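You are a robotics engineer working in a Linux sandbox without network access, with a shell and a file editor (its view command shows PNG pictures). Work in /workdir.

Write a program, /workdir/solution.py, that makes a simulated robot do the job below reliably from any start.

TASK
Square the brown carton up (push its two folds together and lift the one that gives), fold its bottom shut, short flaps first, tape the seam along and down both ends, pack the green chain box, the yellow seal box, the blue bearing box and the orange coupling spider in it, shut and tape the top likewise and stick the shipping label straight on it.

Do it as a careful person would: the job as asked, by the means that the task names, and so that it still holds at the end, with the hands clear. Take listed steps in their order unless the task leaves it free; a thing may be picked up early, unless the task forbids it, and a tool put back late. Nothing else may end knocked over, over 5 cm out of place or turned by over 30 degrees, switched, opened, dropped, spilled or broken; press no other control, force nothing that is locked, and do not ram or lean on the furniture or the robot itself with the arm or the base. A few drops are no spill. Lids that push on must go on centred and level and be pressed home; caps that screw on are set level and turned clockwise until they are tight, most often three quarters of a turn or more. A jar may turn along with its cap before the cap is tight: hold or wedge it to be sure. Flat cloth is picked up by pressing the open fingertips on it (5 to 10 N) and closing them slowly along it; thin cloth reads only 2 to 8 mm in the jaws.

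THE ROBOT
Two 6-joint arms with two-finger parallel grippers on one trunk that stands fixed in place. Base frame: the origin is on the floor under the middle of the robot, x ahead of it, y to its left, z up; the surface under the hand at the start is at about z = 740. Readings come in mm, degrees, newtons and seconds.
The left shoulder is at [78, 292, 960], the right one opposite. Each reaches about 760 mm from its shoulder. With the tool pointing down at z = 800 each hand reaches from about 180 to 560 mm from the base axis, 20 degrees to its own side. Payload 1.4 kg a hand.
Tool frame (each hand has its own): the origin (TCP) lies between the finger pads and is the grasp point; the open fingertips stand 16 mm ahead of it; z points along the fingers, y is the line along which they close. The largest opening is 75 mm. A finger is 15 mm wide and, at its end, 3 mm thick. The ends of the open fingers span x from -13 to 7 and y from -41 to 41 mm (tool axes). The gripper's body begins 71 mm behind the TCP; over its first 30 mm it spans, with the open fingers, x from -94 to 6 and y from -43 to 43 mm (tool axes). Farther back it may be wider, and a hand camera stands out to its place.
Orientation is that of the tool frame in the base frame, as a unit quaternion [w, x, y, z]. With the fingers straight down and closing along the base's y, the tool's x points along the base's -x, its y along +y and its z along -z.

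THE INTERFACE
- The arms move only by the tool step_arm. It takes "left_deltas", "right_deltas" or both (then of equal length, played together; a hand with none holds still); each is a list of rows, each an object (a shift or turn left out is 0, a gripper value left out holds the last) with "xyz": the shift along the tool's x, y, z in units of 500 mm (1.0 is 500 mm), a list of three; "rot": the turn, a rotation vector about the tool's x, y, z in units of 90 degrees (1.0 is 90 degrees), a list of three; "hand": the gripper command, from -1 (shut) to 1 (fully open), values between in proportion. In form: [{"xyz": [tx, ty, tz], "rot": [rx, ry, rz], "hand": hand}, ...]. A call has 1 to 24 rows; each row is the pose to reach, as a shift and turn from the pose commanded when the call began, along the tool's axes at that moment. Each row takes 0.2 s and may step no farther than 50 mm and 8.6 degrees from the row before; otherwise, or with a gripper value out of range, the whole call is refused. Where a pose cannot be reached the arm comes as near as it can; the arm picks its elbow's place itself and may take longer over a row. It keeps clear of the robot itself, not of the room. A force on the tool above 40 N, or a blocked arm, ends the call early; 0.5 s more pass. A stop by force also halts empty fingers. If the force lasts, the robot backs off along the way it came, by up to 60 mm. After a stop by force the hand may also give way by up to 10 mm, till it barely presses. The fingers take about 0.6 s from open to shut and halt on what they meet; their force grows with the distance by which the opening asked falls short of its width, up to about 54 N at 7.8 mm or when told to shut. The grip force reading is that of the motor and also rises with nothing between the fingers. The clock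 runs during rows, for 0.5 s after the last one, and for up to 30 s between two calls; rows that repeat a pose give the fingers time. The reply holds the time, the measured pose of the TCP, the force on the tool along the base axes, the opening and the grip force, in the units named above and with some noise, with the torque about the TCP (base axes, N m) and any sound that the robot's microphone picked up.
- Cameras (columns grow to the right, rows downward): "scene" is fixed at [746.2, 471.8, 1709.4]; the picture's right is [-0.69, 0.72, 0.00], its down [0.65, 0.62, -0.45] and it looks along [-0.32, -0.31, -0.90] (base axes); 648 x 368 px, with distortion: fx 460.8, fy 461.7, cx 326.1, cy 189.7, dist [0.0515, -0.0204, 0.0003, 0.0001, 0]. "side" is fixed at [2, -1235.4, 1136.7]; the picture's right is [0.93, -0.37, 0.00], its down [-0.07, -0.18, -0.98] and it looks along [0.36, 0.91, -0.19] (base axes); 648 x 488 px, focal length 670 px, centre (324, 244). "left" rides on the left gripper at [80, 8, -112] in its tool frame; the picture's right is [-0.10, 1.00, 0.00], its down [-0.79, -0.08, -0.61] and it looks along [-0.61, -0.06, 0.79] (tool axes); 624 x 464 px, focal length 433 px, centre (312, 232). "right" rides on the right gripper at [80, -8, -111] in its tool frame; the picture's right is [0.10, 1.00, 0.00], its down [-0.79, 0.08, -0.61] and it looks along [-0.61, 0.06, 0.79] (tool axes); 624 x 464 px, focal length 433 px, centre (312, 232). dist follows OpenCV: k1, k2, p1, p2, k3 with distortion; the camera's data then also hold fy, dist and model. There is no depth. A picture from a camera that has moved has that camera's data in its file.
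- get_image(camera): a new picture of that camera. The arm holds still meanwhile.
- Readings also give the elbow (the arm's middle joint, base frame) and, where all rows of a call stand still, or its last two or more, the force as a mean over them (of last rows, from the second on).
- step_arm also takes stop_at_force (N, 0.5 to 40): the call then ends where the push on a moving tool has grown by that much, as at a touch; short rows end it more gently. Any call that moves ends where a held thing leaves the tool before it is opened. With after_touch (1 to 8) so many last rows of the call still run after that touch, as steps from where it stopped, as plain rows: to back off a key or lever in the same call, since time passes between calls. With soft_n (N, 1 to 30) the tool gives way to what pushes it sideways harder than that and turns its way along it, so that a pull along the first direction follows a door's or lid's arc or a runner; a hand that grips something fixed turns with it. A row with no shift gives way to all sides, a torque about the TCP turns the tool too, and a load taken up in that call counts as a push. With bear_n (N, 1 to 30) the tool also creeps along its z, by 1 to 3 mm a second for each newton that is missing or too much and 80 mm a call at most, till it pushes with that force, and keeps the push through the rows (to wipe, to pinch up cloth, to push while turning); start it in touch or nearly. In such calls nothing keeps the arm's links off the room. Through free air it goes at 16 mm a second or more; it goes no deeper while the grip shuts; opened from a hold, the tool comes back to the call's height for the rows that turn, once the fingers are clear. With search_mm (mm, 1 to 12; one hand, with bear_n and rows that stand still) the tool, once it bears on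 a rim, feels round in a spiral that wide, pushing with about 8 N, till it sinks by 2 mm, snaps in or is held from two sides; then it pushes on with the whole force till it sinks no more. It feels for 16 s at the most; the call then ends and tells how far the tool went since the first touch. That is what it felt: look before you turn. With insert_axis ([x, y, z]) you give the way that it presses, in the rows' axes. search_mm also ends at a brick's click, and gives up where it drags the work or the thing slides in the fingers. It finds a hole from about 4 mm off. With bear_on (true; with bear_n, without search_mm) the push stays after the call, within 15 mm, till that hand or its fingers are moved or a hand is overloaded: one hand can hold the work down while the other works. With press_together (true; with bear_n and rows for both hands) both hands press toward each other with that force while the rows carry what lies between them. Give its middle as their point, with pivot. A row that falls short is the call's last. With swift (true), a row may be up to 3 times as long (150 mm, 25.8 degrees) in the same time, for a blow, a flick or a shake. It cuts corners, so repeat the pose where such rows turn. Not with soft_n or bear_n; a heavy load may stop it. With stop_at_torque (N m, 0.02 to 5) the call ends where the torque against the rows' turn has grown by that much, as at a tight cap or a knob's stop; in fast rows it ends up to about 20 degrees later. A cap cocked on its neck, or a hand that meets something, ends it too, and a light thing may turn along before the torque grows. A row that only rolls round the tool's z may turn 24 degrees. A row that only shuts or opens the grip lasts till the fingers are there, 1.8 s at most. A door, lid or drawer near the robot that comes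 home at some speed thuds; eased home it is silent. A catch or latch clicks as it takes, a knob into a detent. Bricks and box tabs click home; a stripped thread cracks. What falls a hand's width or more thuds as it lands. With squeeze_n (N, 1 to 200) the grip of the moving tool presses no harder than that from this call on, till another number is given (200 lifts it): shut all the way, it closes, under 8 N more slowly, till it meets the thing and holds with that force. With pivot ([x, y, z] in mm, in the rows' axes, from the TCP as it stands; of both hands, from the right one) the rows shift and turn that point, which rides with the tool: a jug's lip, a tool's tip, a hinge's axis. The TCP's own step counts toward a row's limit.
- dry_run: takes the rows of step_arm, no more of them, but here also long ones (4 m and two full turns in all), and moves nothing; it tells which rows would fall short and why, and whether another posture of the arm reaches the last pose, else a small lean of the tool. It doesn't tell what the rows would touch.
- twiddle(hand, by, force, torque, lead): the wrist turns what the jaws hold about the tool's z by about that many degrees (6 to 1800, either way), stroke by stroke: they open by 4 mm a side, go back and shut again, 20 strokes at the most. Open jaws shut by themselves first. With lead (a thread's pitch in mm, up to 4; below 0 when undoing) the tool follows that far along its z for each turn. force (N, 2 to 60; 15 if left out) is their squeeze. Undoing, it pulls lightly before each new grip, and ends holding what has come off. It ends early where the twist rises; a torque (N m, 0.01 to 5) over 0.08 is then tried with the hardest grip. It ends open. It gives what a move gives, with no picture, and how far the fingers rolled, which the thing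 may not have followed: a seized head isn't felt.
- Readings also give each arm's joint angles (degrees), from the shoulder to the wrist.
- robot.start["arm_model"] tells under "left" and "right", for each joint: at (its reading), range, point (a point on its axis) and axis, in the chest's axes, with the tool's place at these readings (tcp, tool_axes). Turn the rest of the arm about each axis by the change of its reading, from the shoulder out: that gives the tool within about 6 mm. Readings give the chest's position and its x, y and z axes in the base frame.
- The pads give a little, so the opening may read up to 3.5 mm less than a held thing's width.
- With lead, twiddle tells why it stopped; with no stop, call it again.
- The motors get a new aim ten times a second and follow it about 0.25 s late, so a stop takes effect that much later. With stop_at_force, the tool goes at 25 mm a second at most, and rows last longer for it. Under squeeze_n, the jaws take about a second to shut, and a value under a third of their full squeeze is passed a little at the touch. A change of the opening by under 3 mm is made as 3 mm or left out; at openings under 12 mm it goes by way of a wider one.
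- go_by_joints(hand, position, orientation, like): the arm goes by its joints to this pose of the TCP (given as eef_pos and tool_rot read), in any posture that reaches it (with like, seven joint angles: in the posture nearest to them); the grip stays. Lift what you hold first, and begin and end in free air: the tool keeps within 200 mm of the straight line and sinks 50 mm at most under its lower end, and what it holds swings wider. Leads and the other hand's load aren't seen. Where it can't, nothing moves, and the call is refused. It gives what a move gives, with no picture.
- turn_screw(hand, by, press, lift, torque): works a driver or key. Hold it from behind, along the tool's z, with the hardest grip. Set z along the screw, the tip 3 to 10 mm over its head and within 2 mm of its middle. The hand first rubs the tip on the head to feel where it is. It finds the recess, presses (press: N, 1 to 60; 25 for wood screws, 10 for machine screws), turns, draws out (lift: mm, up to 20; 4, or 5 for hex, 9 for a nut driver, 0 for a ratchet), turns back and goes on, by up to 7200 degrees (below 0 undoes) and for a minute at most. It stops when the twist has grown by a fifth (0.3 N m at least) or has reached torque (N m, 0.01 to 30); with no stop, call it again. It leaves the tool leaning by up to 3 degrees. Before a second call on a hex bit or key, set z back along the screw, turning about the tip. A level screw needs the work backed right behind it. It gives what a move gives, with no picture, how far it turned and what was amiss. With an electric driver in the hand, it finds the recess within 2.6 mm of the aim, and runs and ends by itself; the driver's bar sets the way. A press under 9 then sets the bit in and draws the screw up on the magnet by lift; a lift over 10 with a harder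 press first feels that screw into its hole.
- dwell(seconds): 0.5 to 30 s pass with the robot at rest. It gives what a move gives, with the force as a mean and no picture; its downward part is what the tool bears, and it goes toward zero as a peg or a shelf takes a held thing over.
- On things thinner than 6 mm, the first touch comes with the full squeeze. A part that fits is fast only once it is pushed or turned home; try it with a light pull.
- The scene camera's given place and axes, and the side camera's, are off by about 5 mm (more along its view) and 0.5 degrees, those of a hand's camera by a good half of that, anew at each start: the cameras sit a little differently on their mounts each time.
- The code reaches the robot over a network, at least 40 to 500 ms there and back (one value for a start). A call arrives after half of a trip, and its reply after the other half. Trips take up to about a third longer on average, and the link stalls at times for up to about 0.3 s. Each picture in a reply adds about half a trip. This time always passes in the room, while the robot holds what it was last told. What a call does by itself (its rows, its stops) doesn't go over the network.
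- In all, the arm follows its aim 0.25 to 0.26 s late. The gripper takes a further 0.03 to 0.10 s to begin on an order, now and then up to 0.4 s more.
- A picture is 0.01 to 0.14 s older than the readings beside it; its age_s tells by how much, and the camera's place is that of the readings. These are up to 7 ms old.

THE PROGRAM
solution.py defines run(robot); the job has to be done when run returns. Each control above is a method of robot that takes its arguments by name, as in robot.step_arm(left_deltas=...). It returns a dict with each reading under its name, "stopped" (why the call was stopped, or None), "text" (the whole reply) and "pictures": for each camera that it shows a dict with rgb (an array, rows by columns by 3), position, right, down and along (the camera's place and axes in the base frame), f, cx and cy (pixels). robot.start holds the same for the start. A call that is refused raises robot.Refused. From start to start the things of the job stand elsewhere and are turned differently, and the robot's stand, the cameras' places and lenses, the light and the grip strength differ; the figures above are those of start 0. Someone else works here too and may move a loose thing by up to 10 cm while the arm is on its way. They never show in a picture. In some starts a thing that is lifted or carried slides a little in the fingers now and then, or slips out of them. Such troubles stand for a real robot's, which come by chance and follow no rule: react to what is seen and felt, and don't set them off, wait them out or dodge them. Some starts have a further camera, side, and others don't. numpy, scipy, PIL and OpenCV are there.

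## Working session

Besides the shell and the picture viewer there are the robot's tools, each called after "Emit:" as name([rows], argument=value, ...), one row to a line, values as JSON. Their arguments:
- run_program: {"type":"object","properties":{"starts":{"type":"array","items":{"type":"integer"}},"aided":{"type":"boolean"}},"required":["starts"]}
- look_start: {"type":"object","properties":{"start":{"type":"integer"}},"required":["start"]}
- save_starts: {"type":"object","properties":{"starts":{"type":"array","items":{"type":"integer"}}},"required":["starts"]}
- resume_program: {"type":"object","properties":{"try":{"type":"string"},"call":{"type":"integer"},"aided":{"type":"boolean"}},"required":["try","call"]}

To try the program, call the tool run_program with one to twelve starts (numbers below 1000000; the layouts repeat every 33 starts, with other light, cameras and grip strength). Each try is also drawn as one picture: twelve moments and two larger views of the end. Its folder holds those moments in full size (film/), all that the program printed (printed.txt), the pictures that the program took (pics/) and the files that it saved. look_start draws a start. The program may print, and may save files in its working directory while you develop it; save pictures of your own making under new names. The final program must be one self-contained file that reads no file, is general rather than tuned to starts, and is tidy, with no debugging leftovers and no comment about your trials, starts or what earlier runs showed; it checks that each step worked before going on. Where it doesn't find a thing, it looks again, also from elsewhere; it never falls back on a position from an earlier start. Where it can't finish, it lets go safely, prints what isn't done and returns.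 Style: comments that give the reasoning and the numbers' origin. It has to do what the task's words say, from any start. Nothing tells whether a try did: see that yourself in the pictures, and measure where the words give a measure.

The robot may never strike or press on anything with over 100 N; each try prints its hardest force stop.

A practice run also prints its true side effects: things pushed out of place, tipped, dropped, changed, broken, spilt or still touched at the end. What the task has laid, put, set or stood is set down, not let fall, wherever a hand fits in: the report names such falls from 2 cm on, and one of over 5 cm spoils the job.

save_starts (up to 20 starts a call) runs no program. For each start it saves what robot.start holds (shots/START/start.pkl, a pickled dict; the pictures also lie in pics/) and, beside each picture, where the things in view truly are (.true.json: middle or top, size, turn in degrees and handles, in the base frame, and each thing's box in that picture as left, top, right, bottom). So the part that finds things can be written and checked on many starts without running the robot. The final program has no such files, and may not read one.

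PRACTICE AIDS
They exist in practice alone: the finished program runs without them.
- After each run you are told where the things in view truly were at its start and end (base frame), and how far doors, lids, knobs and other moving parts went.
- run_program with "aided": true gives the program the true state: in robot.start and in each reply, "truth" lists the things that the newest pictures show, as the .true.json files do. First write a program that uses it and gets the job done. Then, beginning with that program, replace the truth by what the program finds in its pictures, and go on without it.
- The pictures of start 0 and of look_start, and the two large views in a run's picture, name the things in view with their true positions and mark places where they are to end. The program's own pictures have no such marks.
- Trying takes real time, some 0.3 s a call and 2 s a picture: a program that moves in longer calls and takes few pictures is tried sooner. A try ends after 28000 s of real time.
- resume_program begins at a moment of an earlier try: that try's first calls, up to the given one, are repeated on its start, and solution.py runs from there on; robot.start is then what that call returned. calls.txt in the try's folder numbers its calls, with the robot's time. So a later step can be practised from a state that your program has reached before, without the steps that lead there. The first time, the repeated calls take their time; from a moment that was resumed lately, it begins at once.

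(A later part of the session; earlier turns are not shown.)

View /tmp/m.png

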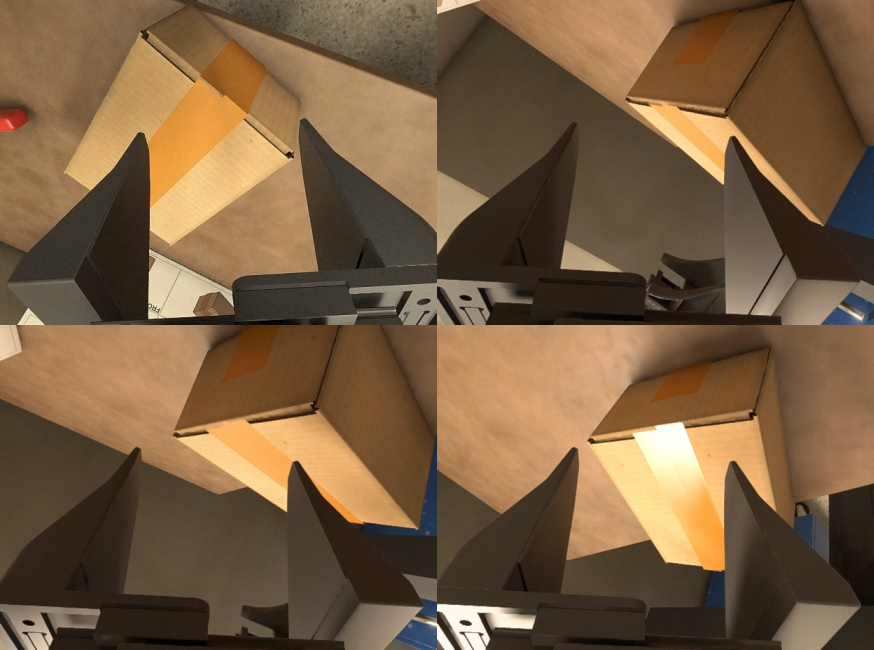

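```bash
cd /workdir && ls && wc -l src/*.py && cat src/l_tape.py
```

```text
__pycache__
dev
pics
runs
shots
solution.py
src
start0
    86 src/a_base.py
   127 src/b_arm.py
   229 src/c_rig.py
   309 src/d_eyes.py
   191 src/e_things.py
   165 src/f_survey.py
   210 src/g_handle.py
   146 src/h_carton.py
   105 src/i_square.py
    66 src/j_tip.py
   149 src/k_flaps.py
   225 src/l_tape.py
   109 src/m_pack.py
   171 src/n_label.py
    88 src/o_job.py
    89 src/z_dev.py
  2465 total


# -------------------------------------------------------------------- taping

DOWN = 50.0     # how far the tape goes down the end walls; the card shows about 45 mm


class InHand:
    """The gun as it sits in a hand: `slip` holds how far the grasp is shifted and turned, in the gun's axes."""

    def __init__(self, arm, planned):
        self.arm, self.planned, self.slip = arm, planned, np.zeros(6)
        self.beside = []

    @property
    def grasp(self):
        return Grasp(self.planned.p + self.slip[:3], turn(self.slip[3:]) @ self.planned.R)

    def point(self, local):
        (p, R), grasp = self.arm.pose, self.grasp
        return p + R @ grasp.R.T @ (local - grasp.p)

    def blocks(self):
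        axes = self.arm.pose[1] @ self.grasp.R.T
        return self.beside + [(self.point(middle - Z * TABLE), axes @ own, half)
                              for middle, own, half in Thing('tape gun').blocks()]

    def measure(self, rig, carton, sides):
        """Measure it against the carton, with both in the other hand's pictures: the tape sticks only within about
        12 mm of the seam, and the two arms together err as much. False if it is not made out."""
        gun = [self.point(vec(x, y, 29)) for x, y in ((108, -60), (100, -40), (55, -30), (0, -55), (0, 55))]
        points = np.vstack([gun * 2, patch(carton.middle + Z * HINGE[LONG], (LONG / 2, SHORT / 2), carton.lengthwise(0), 3)])
        shots = [look(rig, rig.other(self.arm), points, (330, 440), 20, side) for side in sides]
        for shot in shots:
            shot.hiding = [part[:-len(self.arm.load)] for part in shot.hiding]
        cameras = [(shot.wobble, 4 * WOBBLE) for shot in shots] + [(carton.flaps, upper_flaps(carton, 3, 0))]
        fit(shots, carton, cameras, (24, 16, 10, 6, 4))
        self.beside = []
        for k, span in ((4, 30), (0, 24), (1, 14), (4, 30)):
            sweep(shots, self, self.slip, k, np.arange(-span, span + 1, 2.0))
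        slip = [(self.slip, vec(8, 8, 8, 2, 4, 2))]
        share = fit(shots, self, slip, (12, 8, 5, 3), 5.0)
        self.beside = carton.blocks()
        return min(share, fit(shots, self, slip + cameras[:-1], (4, 3, 3), 5.0)) > 0.42


def round_the_spot(rig):
    """What the standing carton and the fingers at it need of the bench."""
    return [Box(rig.bench.spot, (170, 190, 100))]


def take_gun(rig, gun):
    for _ in range(5):
        try:
            if not usable(rig, rig.right, gun, [TAPING_GRASP]):
                set_aside(rig, rig.right, gun, carrying_grasps(), round_the_spot(rig), [TAPING_GRASP])
            if pick(rig, rig.right, gun, TAPING_GRASP):
                return InHand(rig.right, TAPING_GRASP)
        except Slipped:
            recover(rig, rig.right, gun)
    raise Trouble('the tape gun could not be picked up')


def park_gun(rig, gun):
    _, pose = plan_move(rig, rig.right, gun, [TAPING_GRASP], round_the_spot(rig), carrying_grasps()[:8:2])
    put(rig, rig.right, gun.pose.copy() if pose is None else pose)


class Stroke:
    """The gun's way over the carton. Places are those of the roller's axis: `u` along the seam from its middle,
    `z` above the carton's top. The gun leans toward where it goes; `push` acts that way and `press` downward."""

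    END = LONG / 2 + BOARD + ROLLER_RADIUS

    def __init__(self, rig, carton, held):
        self.rig, self.carton, self.held = rig, carton, held
        self.seam = carton.lengthwise(SEAM)
        self.along, self.top = heading(self.seam), carton.middle + Z * (HINGE[LONG] + BOARD)

    def aim(self, u, z, lean, push=0, press=0):
        axes = frame(np.cross(Z, self.along), x=-Z * cos(lean) - self.along * sin(lean))
        force = self.along * push - Z * press
        # The pads let the roller give way by 1.7 mm a newton, which the readings do not show.
        roller = self.top + self.along * u + Z * z + axes[:, 1] * 1.7 * (force @ axes[:, 1])
        aim = self.held.grasp.aim(roller - axes @ ROLLER, axes)
        aim.pushes = [(roller, force), (roller - axes @ (ROLLER + (20, 10, -29)), Z * GUN_WEIGHT)]
        return aim

    def roll(self, *stages, step=5):
        """Go through the stages and trim out the roller's error across its push. Returns how far it has gone
        beyond the last one along the push."""
        arm = self.rig.right
        if not self.rig.move({arm: [self.aim(*stage) for stage in stages]}, step, hold=1):
            raise Trouble('the tape gun was stopped')
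        roller, force = self.aim(*stages[-1]).pushes[0]
        error, way = roller - self.held.point(ROLLER), force / max(norm(force), 0.01)
        self.rig.correct(arm, np.clip(0.6 * (error - way * (error @ way)), -5, 5))
        return -error @ way

    def hold(self, u, aside, tools, opening, force):
        """Press the flaps down with the left hand at a point of the top; returns its aim there."""
        rig, arm = self.rig, self.rig.left
        point = self.top + self.along * u + heading(self.seam - 90) * aside
        ways = best_ways(rig, self.carton, [
            {arm: [at_tip(point + Z * up, tool(self.seam, -pitch, roll), opening, -Z * force * (up == 0))
                   for up in ((75, 60, 0) if opening else (50, 15, 0))]} for pitch, roll in tools])
        rig.go(arm, ways[arm][0])
        rig.move(part(ways, 1), 12)
        rig.settle(part(ways, 1), 2.0, 2)
        rig.move(part(ways, 2), 8, hold=2)
        # A carton that stands on its flaps sways with the hand.
        rig.correct(arm, (point - arm.tip) * (1, 1, 0))
        rig.move(part(ways, 2), hold=1)
        return ways[arm][2]

    def let_go(self, hold):
        """Take the left hand off, away from the gun that leans over it."""
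        tip = hold.pushes[0][0]
        self.rig.move({self.rig.left: [at_tip(tip + self.along * u + Z * up, hold.R) for u, up in ((0, 12), (30, 30), (55, 60))]}, 10)

    def up_the_wall(self):
        u, radius = -self.END, ROLLER_RADIUS
        self.roll((u - 25, -DOWN, 12), step=12)
        self.roll((u - 10, -DOWN, 12))
        self.roll((u, -DOWN, 12, 3.5))
        self.roll((u, -DOWN / 2, 12, 3.5), step=4)
        # The roller would leap over the edge and leave a gap, so it is lifted over it and set down just behind it.
        edge = u + radius + np.clip(self.roll((u, -4, 12, 3.5), step=4) / 2, -6, 6)
        self.roll((u, 4, 12, 1.5), (u - 4, radius + 6, 12), (edge + 8, radius + 8, 12), step=4)
        for _ in range(4):
            self.top -= Z * self.roll((edge + 8, radius, 12, 0, 3.5), step=3) / 2
            if (self.held.point(ROLLER) - self.top) @ self.along < edge + 11:
                break

    def along_the_top(self, *places):
        for u, lean in places:
            self.top -= Z * self.roll((u, ROLLER_RADIUS, lean, 0, 4))

    def down_the_wall(self):
        for u in np.arange(-20, 20, 4) + self.END:
            if self.roll((u, ROLLER_RADIUS, 48, 0, 4), step=4) > 9:
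                break
        else:
            raise Trouble('the roller does not find the edge')
        # Pushed at the wall, the leaning gun rides up by some 10 mm, and must not get back on the edge.
        u = self.END - 3
        self.roll((u + 5, -18, 48), step=4)
        for z, push in ((-18, 2.5), (-20, 3.5), (-DOWN * 0.7, 3.5), (-DOWN, 3.5)):
            u -= self.roll((u, z, 48, -push), step=4)
        return u

    def cut(self, u):
        """Tip the gun toward the wall till its blade, 25 mm ahead of the roller, parts the tape."""
        for lean in range(44, 19, -4):
            self.rig.heard.clear()
            self.roll((u - ROLLER_RADIUS + max(ROLLER_RADIUS, 25 * cos(lean) - 11 * sin(lean)), -DOWN, lean, -2))
            if 'snap' in ' '.join(self.rig.heard):
                break
        self.roll((self.END + 30, -30, 30))
        self.roll((self.END + 40, 60, 25), step=15)

    def run(self):
        """One strip, from the far wall to the near one. The left hand holds both flaps shut till the tape does,
        and then keeps the carton from sliding."""
        rig, ready = self.rig, (-self.END - 25, 25, 12)
        rig.go(rig.right, self.aim(-self.END - 40, 50, 12))
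        self.roll(ready)
        self.roll(ready)
        for sides in ((-10, -50), (-30, -70)):
            if self.held.measure(rig, self.carton, self.seam + vec(*sides)):
                break
            self.held.slip[:] = 0
        hold = self.hold(80, 0, [(35, 0), (45, 0), (25, 0)], 62, 14)
        self.up_the_wall()
        self.along_the_top((-75, 14), (-45, 15), (-15, 15))
        self.let_go(hold)
        hold = self.hold(-10, 58, [(pitch, roll) for pitch in (25, 35, 15) for roll in (24, 32)], 0, 12)
        self.along_the_top((15, 22), (40, 32), (65, 41), (88, 48))
        self.cut(self.down_the_wall())
        self.let_go(hold)


def shows_tape(rig, arm, carton, points, out):
    """Whether the strip covers these points of the face that looks `out`. It is redder and yellower than the card
    beside it by 0.7 to 1.6, but gloss can hide that from one side."""
    taped, across = np.zeros(len(points), bool), heading(carton.lengthwise(SEAM) + 90)
    for _ in range(3):
        shot = look(rig, arm, np.vstack([points, carton.middle + Z * 50]), (240, 380), 60 if out is Z else 15, facing=out)
        fit([shot], carton, [(shot.wobble, 3 * WOBBLE)], (10, 6, 4))
        # The strip is 48 mm wide, and the seam's own crack shows through its middle.
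        places = points[:, None] + across * vec(-16, -12, -8, 8, 12, 16, -50, -42, -34, 34, 42, 50)[:, None]
        pixels = project(shot.camera, places.reshape(-1, 3))[0].reshape(len(points), -1, 2)
        warmth = shot.sample(shot.hues, pixels)[..., 1:].sum(-1)
        taped |= (np.median(warmth[:, :6], 1) - np.median(warmth[:, 6:], 1) > 0.3) & lookup(shot.clear, pixels).all(1)
        if taped.all():
            return True
    return False


def bare_stretches(rig, carton):
    """Those of the seam and the end walls under it that lack tape."""
    along, top = heading(carton.lengthwise(SEAM)), carton.middle + Z * (HINGE[LONG] + BOARD)
    stretches = {'seam': (rig.left, Z, top + np.linspace(-96, 96, 25)[:, None] * along)}
    for name, arm, out in (('near end', rig.left, along), ('far end', rig.right, -along)):
        stretches[name] = arm, out, top + out * (LONG / 2 + BOARD) - np.linspace(12, 36, 5)[:, None] * Z
    return [name for name, (arm, out, points) in stretches.items() if not shows_tape(rig, arm, carton, points, out)]


def tape_seam(rig, carton):
    gun, longs = rig.gun, upper_flaps(carton, 1, 0) > 0
    for _ in range(3):
        rig.go(rig.left, REST)
        held = take_gun(rig, gun)
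        Stroke(rig, carton, held).run()
        park_gun(rig, gun)
        carton.flaps[longs] = 90
        watch(rig, carton, flaps=12 * longs)
        shut = carton.flaps[longs].min() > 84
        bare = bare_stretches(rig, carton) if shut else ['seam']
        if not bare:
            break
    if not shut:
        raise Trouble('the tape does not hold the flaps')
    carton.flaps[upper_flaps(carton, 1, 1) > 0] = 90
    rig.doubts += [f'tape on the {stretch} at the {"bottom" if carton.axes[2, 2] > 0 else "top"}' for stretch in bare]
```

```bash
cd /workdir && cat src/a_base.py src/b_arm.py src/c_rig.py
```

```text
"""Erect a flat carton, tape its bottom, pack it, tape its top and label it.

Lengths are in mm, angles in degrees, forces in N, all in the robot's base frame.
"""
import math

import cv2
import numpy as np
from scipy.optimize import least_squares
from scipy.spatial.transform import Rotation

X, Y, Z = np.eye(3)
TABLE = 740.0


class Trouble(Exception):
    """A step did not work and could not be made to."""


class Slipped(Trouble):
    """A held thing has left the fingers."""


# ------------------------------------------------------------------ geometry

def vec(*numbers):
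    return np.array(numbers, float)


def unit(v):
    v = np.asarray(v, float)
    return v / np.linalg.norm(v, axis=-1, keepdims=True)


def norm(v):
    return np.linalg.norm(v, axis=-1)


def sin(degrees):
    return np.sin(np.radians(degrees))


def cos(degrees):
    return np.cos(np.radians(degrees))


def wrap(degrees, period=360):
    return (degrees + period / 2) % period - period / 2


def heading(degrees):
    return vec(cos(degrees), sin(degrees), 0)


def bearing(v):
    return math.degrees(math.atan2(v[1], v[0]))


def turn(rotvec):
    """Matrix of a rotation vector given in degrees."""
    return Rotation.from_rotvec(np.radians(rotvec)).as_matrix()


def rotvec(R):
    return np.degrees(Rotation.from_matrix(R).as_rotvec())


def frame(z, x=None, y=None):
    """Axes (as columns) with this z and with x or y as near to the given one as can be."""
    z = unit(z)
    if x is None:
        x = np.cross(y, z)
    x = unit(x - z * (x @ z))
    return np.column_stack([x, np.cross(z, x), z])


class Box:
    """An obstacle: middle, half sizes and axes."""

    def __init__(self, middle, half, axes=np.eye(3)):
        self.middle, self.half, self.axes = vec(*middle), vec(*half), axes

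    def distance(self, points):
        d = np.abs((points - self.middle) @ self.axes) - self.half
        return norm(np.maximum(d, 0)) + np.minimum(d.max(-1), 0)


# ---------------------------------------------------------------------- arms

# Link lengths and joint ranges as robot.start["arm_model"] gives them (its third joint is fixed).
UPPER_ARM, FOREARM, FOREARM_BEND = 264.0, math.hypot(245, 60), math.degrees(math.atan2(60, 245))
RANGE = vec([-148, 173], [-88, 118], [2, 175], [-88, 88], [2, 178], [-118, 118])
JOINTS = [0, 1, 3, 4, 5, 6]
# N m per radian that each joint gives way, from the lag of the readings under known loads.
STIFFNESS = vec(270, 220, 220, 12.3, 12.3, 11)
FINGERTIP = vec(1, 0, 16)


def hand_balls(opening):
    """Balls (x, y, z, radius; tool frame) that cover the fingers, the gripper's body and its camera."""
    w = opening / 2
    fingers = [(x, side * (w + y), z, r) for side in (-1, 1)
               for x, y, z, r in ((0, 2, 8, 8), (-8, 5, -14, 16), (-22, 8, -42, 26), (-62, 8, -54, 24))]
    return vec(*fingers, (-22, 0, -88, 40), (-66, 0, -88, 40), (-44, 0, -135, 33),
               (20, 0, -124, 13), (48, 0, -120, 13), (82, 0, -114, 24))


# Among an arm's balls (12 of the links, then those of the hand, then the load's): the hand without its fingertips.
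HAND_BODY = np.r_[14:16, 18:26]


class Arm:
    """One arm's kinematics and state. Postures and poses are the true ones, not the readings: the arm's joints
    are off by `offset`, its base is shifted and tilted by `seat`, and its camera by `mount`."""

    def __init__(self, name):
        self.name = name
        self.side = 1 if name == 'left' else -1
        self.base = vec(60, 300 * self.side, 960)
        self.offset, self.seat, self.mount, self.trim = np.zeros((4, 6))
        self.held, self.grasp, self.load = None, None, np.zeros((0, 4))
        self.reading = self.aim = self.force = None
        self.opening = 75.0
        self.bench_tone = vec(4.8, 0.55, 0.58)

    @property
    def q(self):
        return self.reading + self.offset

    @property
    def pose(self):
        return self.fk(self.q)

    @property
    def tip(self):
        p, R = self.pose
        return p + R @ FINGERTIP

    def fk(self, q):
        p, R = self.chain(q)
        tilt = turn(self.seat[3:])
        return self.base + self.seat[:3] + (p - self.base) @ tilt.T, tilt @ R

    def chain(self, q, links=False):
        """TCP and tool axes as the robot reckons them; with links, also balls that cover the arm."""
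        q = np.moveaxis(np.asarray(q, float), -1, 0)[..., None]
        azimuth, yaw, roll = -self.side * q[0], -self.side * (90 - q[4]), -self.side * q[5]
        out, across = cos(azimuth) * X + sin(azimuth) * Y, cos(azimuth) * Y - sin(azimuth) * X

        def lean(angle):
            return sin(angle) * out + cos(angle) * Z

        shoulder = self.base + 20 * out
        elbow = shoulder + UPPER_ARM * lean(q[1])
        pitch_joint = elbow + FOREARM * lean(q[1] + q[2] - FOREARM_BEND)
        ahead, under = lean(q[1] + q[2] + q[3]), lean(q[1] + q[2] + q[3] + 90)
        wrist = pitch_joint + 74 * ahead
        z = cos(yaw) * ahead + sin(yaw) * across
        x = cos(roll) * under + sin(roll) * np.cross(z, under)
        p, R = wrist + 166.3 * z + 44 * x, np.stack([x, np.cross(z, x), z], -1)
        if not links:
            return p, R
        knee = elbow + 60 * lean(q[1] + q[2] - 90)
        balls = [shoulder + (elbow - shoulder) * t for t in (0, .25, .5, .75, 1)]
        balls += [knee + (pitch_joint - knee) * t for t in (0, .25, .5, .75, 1)] + [wrist, wrist - 58 * under]
        return p, R, np.stack(balls, -2)

    def ik(self, p, R):
        """Posture for a pose, and how many degrees it has to spare (below 0: out of reach)."""
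        tilt = turn(self.seat[3:])
        x, y, z = np.moveaxis(tilt.T @ R, -1, 0)
        w = (p - self.base - self.seat[:3]) @ tilt - 166.3 * z - 44 * x
        azimuth = np.arctan2(w[..., 1], w[..., 0])
        c, s = np.cos(azimuth), np.sin(azimuth)
        yaw = np.arcsin(np.clip(z[..., 1] * c - z[..., 0] * s, -1, 1))
        dip = np.arctan2(-z[..., 2], z[..., 0] * c + z[..., 1] * s)
        under = -np.stack([c * np.sin(dip), s * np.sin(dip), np.cos(dip)], -1)
        roll = np.arctan2(-(under * y).sum(-1), (under * x).sum(-1))
        a, b = norm(w[..., :2]) - 20 - 74 * np.cos(dip), w[..., 2] + 74 * np.sin(dip)
        span = np.hypot(a, b)
        bend = np.arccos(np.clip((span ** 2 - UPPER_ARM ** 2 - FOREARM ** 2) / (2 * UPPER_ARM * FOREARM), -1, 1))
        lift = np.arctan2(a, b) - np.arctan2(FOREARM * np.sin(bend), UPPER_ARM + FOREARM * np.cos(bend))
        elbow = bend + math.radians(FOREARM_BEND)
        q = np.degrees(np.stack([-self.side * azimuth, lift, elbow, dip - lift - elbow + np.pi / 2,
                                 np.pi / 2 + self.side * yaw, -self.side * roll], -1))
        spare = np.minimum(q - RANGE[:, 0], RANGE[:, 1] - q).min(-1)
        return q, np.minimum(spare, UPPER_ARM + FOREARM - span)

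    def give(self, q, point, force):
        """How far the joints give way when the hand pushes with this force at this point."""
        p, R = self.fk(q + np.vstack([np.zeros(6), np.eye(6) * 0.01]))
        moved = p + R @ (R[0].T @ (point - p[0]))
        lever = (moved[1:] - moved[0]) / math.radians(0.01) / 1000
        return np.degrees(lever @ force / STIFFNESS)

    def balls(self, q, opening=None):
        """Centres and radii of balls that cover the arm, the hand and what it holds."""
        p, R = self.fk(q)
        links = self.chain(q, links=True)[2]
        hand = np.vstack([hand_balls(self.opening if opening is None else opening), self.load])
        centres = p[..., None, :] + hand[:, :3] @ np.swapaxes(R, -1, -2)
        return np.concatenate([links, centres], -2), np.r_[[42] * 5, [38] * 5, 35, 35, hand[:, 3]]

    def camera(self, q, mount=None):
        """Place and axes (right, down, along) of the hand's camera."""
        mount = self.mount if mount is None else mount
        p, R = self.fk(q)
        axes = frame(vec(-.607, -.061 * self.side, .792), x=vec(-.1 * self.side, .995, 0))
        # The mount's turn is taken about the fingertips, so that it leaves their place in the picture alone.
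        twist = turn(mount[3:])
        place = FINGERTIP + twist @ (vec(80, 8 * self.side, -111.5) + mount[:3] - FINGERTIP)
        return p + R @ place, R @ twist @ axes


# -------------------------------------------------------------------- motion

REST = vec(-10, -30, 75, 80, 90, 0)     # a posture high up and out of the other arm's way
# Detours keep off the joints' ends, and off the stretched elbow, where straight steps of the tool go astray.
FREE_RANGE = RANGE + vec((8, -8), (8, -8), (28, -10), (8, -8), (8, -8), (8, -8))


class Aim:
    """Where a hand is to be, its opening, and the forces that it is to exert there as (point, force)."""

    def __init__(self, p, R, opening=None, pushes=()):
        self.p, self.R, self.opening, self.pushes = p, R, opening, list(pushes)


def at_tip(tip, R, opening=None, force=None):
    return Aim(tip - R @ FINGERTIP, R, opening, [] if force is None else [(tip, force)])


def tool(towards, lean=0.0, roll=0.0):
    """Tool axes with the fingers down and the camera on the side `towards`. A lean swings the fingertips to that
    side, and a roll swings them to its left."""
    return turn(Z * towards) @ turn(Y * -lean) @ vec(X, -Y, -Z) @ turn(X * roll)


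class Rig:
    """Both arms: their readings, straight moves, and planned moves that keep clear of things."""

    def __init__(self, robot):
        self.robot = robot
        self.left, self.right = self.arms = Arm('left'), Arm('right')
        # The plate and the mast of the robot's own stand, and the wall to the left of the bench.
        self.fixtures = [Box((0, 0, 800), (135, 400, 100)), Box((-60, 0, 1200), (55, 55, 400)),
                         Box((400, 830, 1000), (900, 100, 900))]
        self.bench = self.carton = self.gun = self.feeder = None
        self.things, self.heard, self.doubts = [], [], []
        self.random = np.random.default_rng(0)
        self.read(robot.start)
        self.resync(self.arms)

    def other(self, arm):
        return self.right if arm is self.left else self.left

    def read(self, reply):
        self.reply = reply
        for arm in self.arms:
            arm.reading = vec(*reply[arm.name + '_joint angles'])[JOINTS]
            w, x, y, z = reply[arm.name + '_tool_rot']
            arm.read_pose = vec(*reply[arm.name + '_eef_pos']), Rotation.from_quat([x, y, z, w]).as_matrix()
            arm.force = vec(*reply[arm.name + '_force'])
            arm.opening = reply[arm.name + '_grip_width']
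        if reply.get('heard'):
            self.heard.append(str(reply['heard']))
        return reply

    def resync(self, arms):
        for arm in arms:
            arm.aim = arm.read_pose

    def command(self, arm, aim):
        """The pose to ask for, so that the soft arm truly gets to the aim and pushes as told."""
        q, spare = arm.ik(aim.p, aim.R)
        if spare < -12:
            raise Trouble(f'the {arm.name} hand cannot reach {np.round(aim.p)}')
        give = sum((arm.give(q, point, force) for point, force in aim.pushes), np.zeros(6))
        return arm.chain(np.clip(q + give + arm.trim - arm.offset, RANGE[:, 0] + 1, RANGE[:, 1] - 1)) + (aim.opening,)

    def move(self, aims, step=25.0, hold=0, **options):
        """Straight moves through each hand's aims, in step with each other. True if nothing stopped them."""
        aims = {arm: way if isinstance(way, list) else [way] for arm, way in aims.items()}
        return self.play({arm: [self.command(arm, aim) for aim in way] for arm, way in aims.items()},
                         step, hold, **options)

    def play(self, poses, step=25.0, hold=0, **options):
        """Cut commanded poses into rows of `step` mm at most (8 degrees per 40 mm) and send them."""
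        rows, last = {arm: [] for arm in poses}, {arm: arm.aim for arm in poses}
        for stage in zip(*poses.values()):
            legs = {arm: (*last[arm], p - last[arm][0], rotvec(last[arm][1].T @ R), opening)
                    for arm, (p, R, opening) in zip(poses, stage)}
            count = max(1, *(math.ceil(max(norm(leg[2]) / step, norm(leg[3]) / min(8, step / 2)))
                             for leg in legs.values()))
            for arm, (p, R, shift, spin, opening) in legs.items():
                rows[arm] += [(p + shift * k / count, R @ turn(spin * k / count), opening)
                              for k in range(1, count + 1)]
                last[arm] = rows[arm][-1][:2]
        for way in rows.values():
            way += way[-1:] * hold
        for first in range(0, len(next(iter(rows.values()))), 24):
            deltas = {}
            for arm, way in rows.items():
                p0, R0 = arm.aim
                deltas[arm.name + '_deltas'] = [
                    {'xyz': ((p - p0) @ R0 / 500).tolist(), 'rot': (rotvec(R0.T @ R) / 90).tolist(),
                     **({} if opening is None else {'hand': float(np.clip(opening / 37.5 - 1, -1, 1))})}
                    for p, R, opening in way[first:first + 24]]
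                arm.aim = way[first:first + 24][-1][:2]
            reply = self.read(self.robot.step_arm(**deltas, **options))
            short = [arm for arm in rows if any(key.startswith(arm.name + ' hand out of reach') for key in reply)]
            # After a stop the robot takes both hands' measured poses as the commanded ones.
            self.resync(self.arms if reply['stopped'] else short)
            for arm in self.arms:
                if arm.held and arm.opening < arm.held.kind.width - 12:
                    arm.held.pose[:2] = arm.balls(arm.q)[0][-len(arm.load):, :2].mean(0)
                    raise Slipped(f'the {self.release(arm).name} slipped out of the fingers')
            if reply['stopped'] or short:
                return False
        return True

    def settle(self, aims, within=1.2, tries=4):
        """Trim out what gravity and the joints' friction leave between free hands and their aims."""
        for _ in range(tries):
            off = [arm for arm, aim in aims.items() if norm(aim.p + aim.R @ FINGERTIP - arm.tip) > within]
            if not off:
                break
            for arm in off:
                arm.trim = np.clip(arm.trim + 0.9 * (arm.ik(aims[arm].p, aims[arm].R)[0] - arm.q), -4, 4)
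            self.move({arm: aims[arm] for arm in off}, hold=1)

    def correct(self, arm, error):
        """Trim a hand's later moves by this shift."""
        p, R = arm.pose
        arm.trim = arm.trim + arm.ik(p + error, R)[0] - arm.ik(p, R)[0]

    def release(self, arm):
        thing, arm.held, arm.load = arm.held, None, np.zeros((0, 4))
        return thing

    def grip(self, arm, opening, **options):
        return self.play({arm: [(*arm.aim, opening)]}, hold=3, **options)

    def shift(self, shifts, step=25.0, **options):
        """Move hands by so much from where they are commanded."""
        return self.play({arm: [(arm.aim[0] + d, arm.aim[1], None)] for arm, d in shifts.items()}, step, **options)

    def relax(self, *arms):
        """Take the push out of hands that press on something, leaving them where they are."""
        self.play({arm: [(*arm.read_pose, None)] for arm in arms}, step=15)

    def wait(self, seconds):
        self.read(self.robot.dwell(seconds=seconds))

    def boxes(self, ignore=()):
        ignore = [*ignore, self.left.held, self.right.held]
        return self.fixtures + [box for thing in self.things if thing not in ignore for box in thing.boxes()]

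    def room(self, ways, ignore=()):
        """Over all the hands' aims: the least joint travel to spare, and the least gap to what is not to be touched."""
        postures = {arm: arm.ik(vec(*(aim.p for aim in way)), vec(*(aim.R for aim in way))) for arm, way in ways.items()}
        spare = min(spare.min() for _, spare in postures.values())
        if spare < -12:
            return spare, spare
        return spare, min(self.clearance(arm, postures[arm][0], max(aim.opening or 0 for aim in way), ignore,
                                         postures.get(self.other(arm), [REST])[0], low=True).min()
                          for arm, way in ways.items())

    def clearance(self, arm, q, opening=None, ignore=(), partner=None, low=False):
        """Least gap between the arm in postures q and the table, the things, the fixtures and the other arm.
        With `low`, the fingers and their load are meant to be at the table."""
        centres, radii = arm.balls(q, opening)
        gap = (centres[..., 2] - TABLE - radii)[..., HAND_BODY if low else slice(None)].min(-1)
        for box in self.boxes(ignore):
            gap = np.minimum(gap, (box.distance(centres[..., 2:, :]) - radii[2:]).min(-1))
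        other = self.other(arm)
        theirs, their_radii = other.balls(other.q if partner is None else partner)
        squared = ((centres ** 2).sum(-1)[..., None] + (theirs ** 2).sum(-1)[..., None, :]
                   - 2 * centres @ np.swapaxes(theirs, -1, -2))
        gap = np.minimum(gap, (np.sqrt(np.maximum(squared, 0)) - radii[:, None] - their_radii).min((-1, -2)))
        own = norm(centres[..., 12:, None, :] - centres[..., None, :4, :]) - radii[12:, None] - radii[:4]
        return np.minimum(gap, own.min((-1, -2)))

    def route(self, arm, goal, opening, margin=25.0):
        """Corners of a way through joint space; the margin shrinks toward ends that have less."""
        start = arm.q
        ends = self.clearance(arm, np.array([start, goal]), opening)
        t = np.linspace(0, 1, 14)[:, None]

        def free(corners):
            q = corners[:, :-1, None] + t * np.diff(corners, axis=1)[:, :, None]
            q = q.reshape(len(corners), -1, 6)
            p = arm.fk(q)[0]
            need = np.minimum(margin, np.minimum(ends[0] - 3 + 0.15 * norm(p - p[:, :1]),
                                                 ends[1] - 3 + 0.15 * norm(p - p[:, -1:])))
            return (self.clearance(arm, q, opening) >= need).all(1)

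        def best_near(way, spread):
            corners = np.repeat(way, 150 // len(way), 0)
            noise = self.random.normal(0, spread, (150, 1, 6)) + self.random.normal(0, spread / 2, corners[:, 2:].shape)
            corners[:, 1:-1] = np.clip(corners[:, 1:-1] + noise, *FREE_RANGE.T)
            good = corners[free(corners)]
            # What is carried is kept low, where a slip does it no harm.
            cost = np.abs(np.diff(good, axis=1)).max(-1).sum(-1) + bool(arm.held) * arm.fk(good)[0][..., 2].max(-1)
            return good[cost.argmin()] if len(good) else None

        if free(np.linspace(start, goal, 3)[None])[0]:
            return [goal]
        for spread, count in ((10, 1), (8, 2), (20, 1), (15, 2), (30, 1), (25, 2), (40, 2), (25, 3), (40, 3)):
            straight = np.linspace(start, goal, count + 2)
            way = best_near(straight[None], spread)
            if way is not None:
                for _ in range(2 * bool(arm.held)):
                    shorter = best_near(np.linspace(way, straight, 6), 3)
                    way = way if shorter is None else shorter
                return list(way[1:])
        return None

    def go(self, arm, goal, opening=None):
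        """Bring a hand through free air to an aim or a posture."""
        arm.trim, step = np.zeros(6), 30 if len(arm.load) else 42
        if isinstance(goal, Aim):
            opening, final = goal.opening, self.command(arm, goal)
            goal = arm.ik(goal.p, goal.R)[0]
        else:
            final = arm.chain(goal - arm.offset) + (opening,)
        for _ in range(3):
            corners = self.route(arm, goal, max(arm.opening, opening or 0))
            if corners is None:
                raise Trouble(f'no free way for the {arm.name} arm')
            poses, q = [], arm.q
            for corner in corners:
                p, R = arm.fk(np.linspace(q, corner, 20))
                length = max(norm(np.diff(p, axis=0)).sum() / step,
                             norm(rotvec(np.swapaxes(R[:-1], 1, 2) @ R[1:])).sum() * 6 / step)
                for posture in np.linspace(q, corner, math.ceil(length * 1.1) + 1)[1:]:
                    poses.append(arm.chain(posture - arm.offset) + (opening,))
                q = corner
            if self.play({arm: poses[:-1] + [final]}, step=48, hold=1):
                return
        raise Trouble(f'the {arm.name} arm was stopped on its way')
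```

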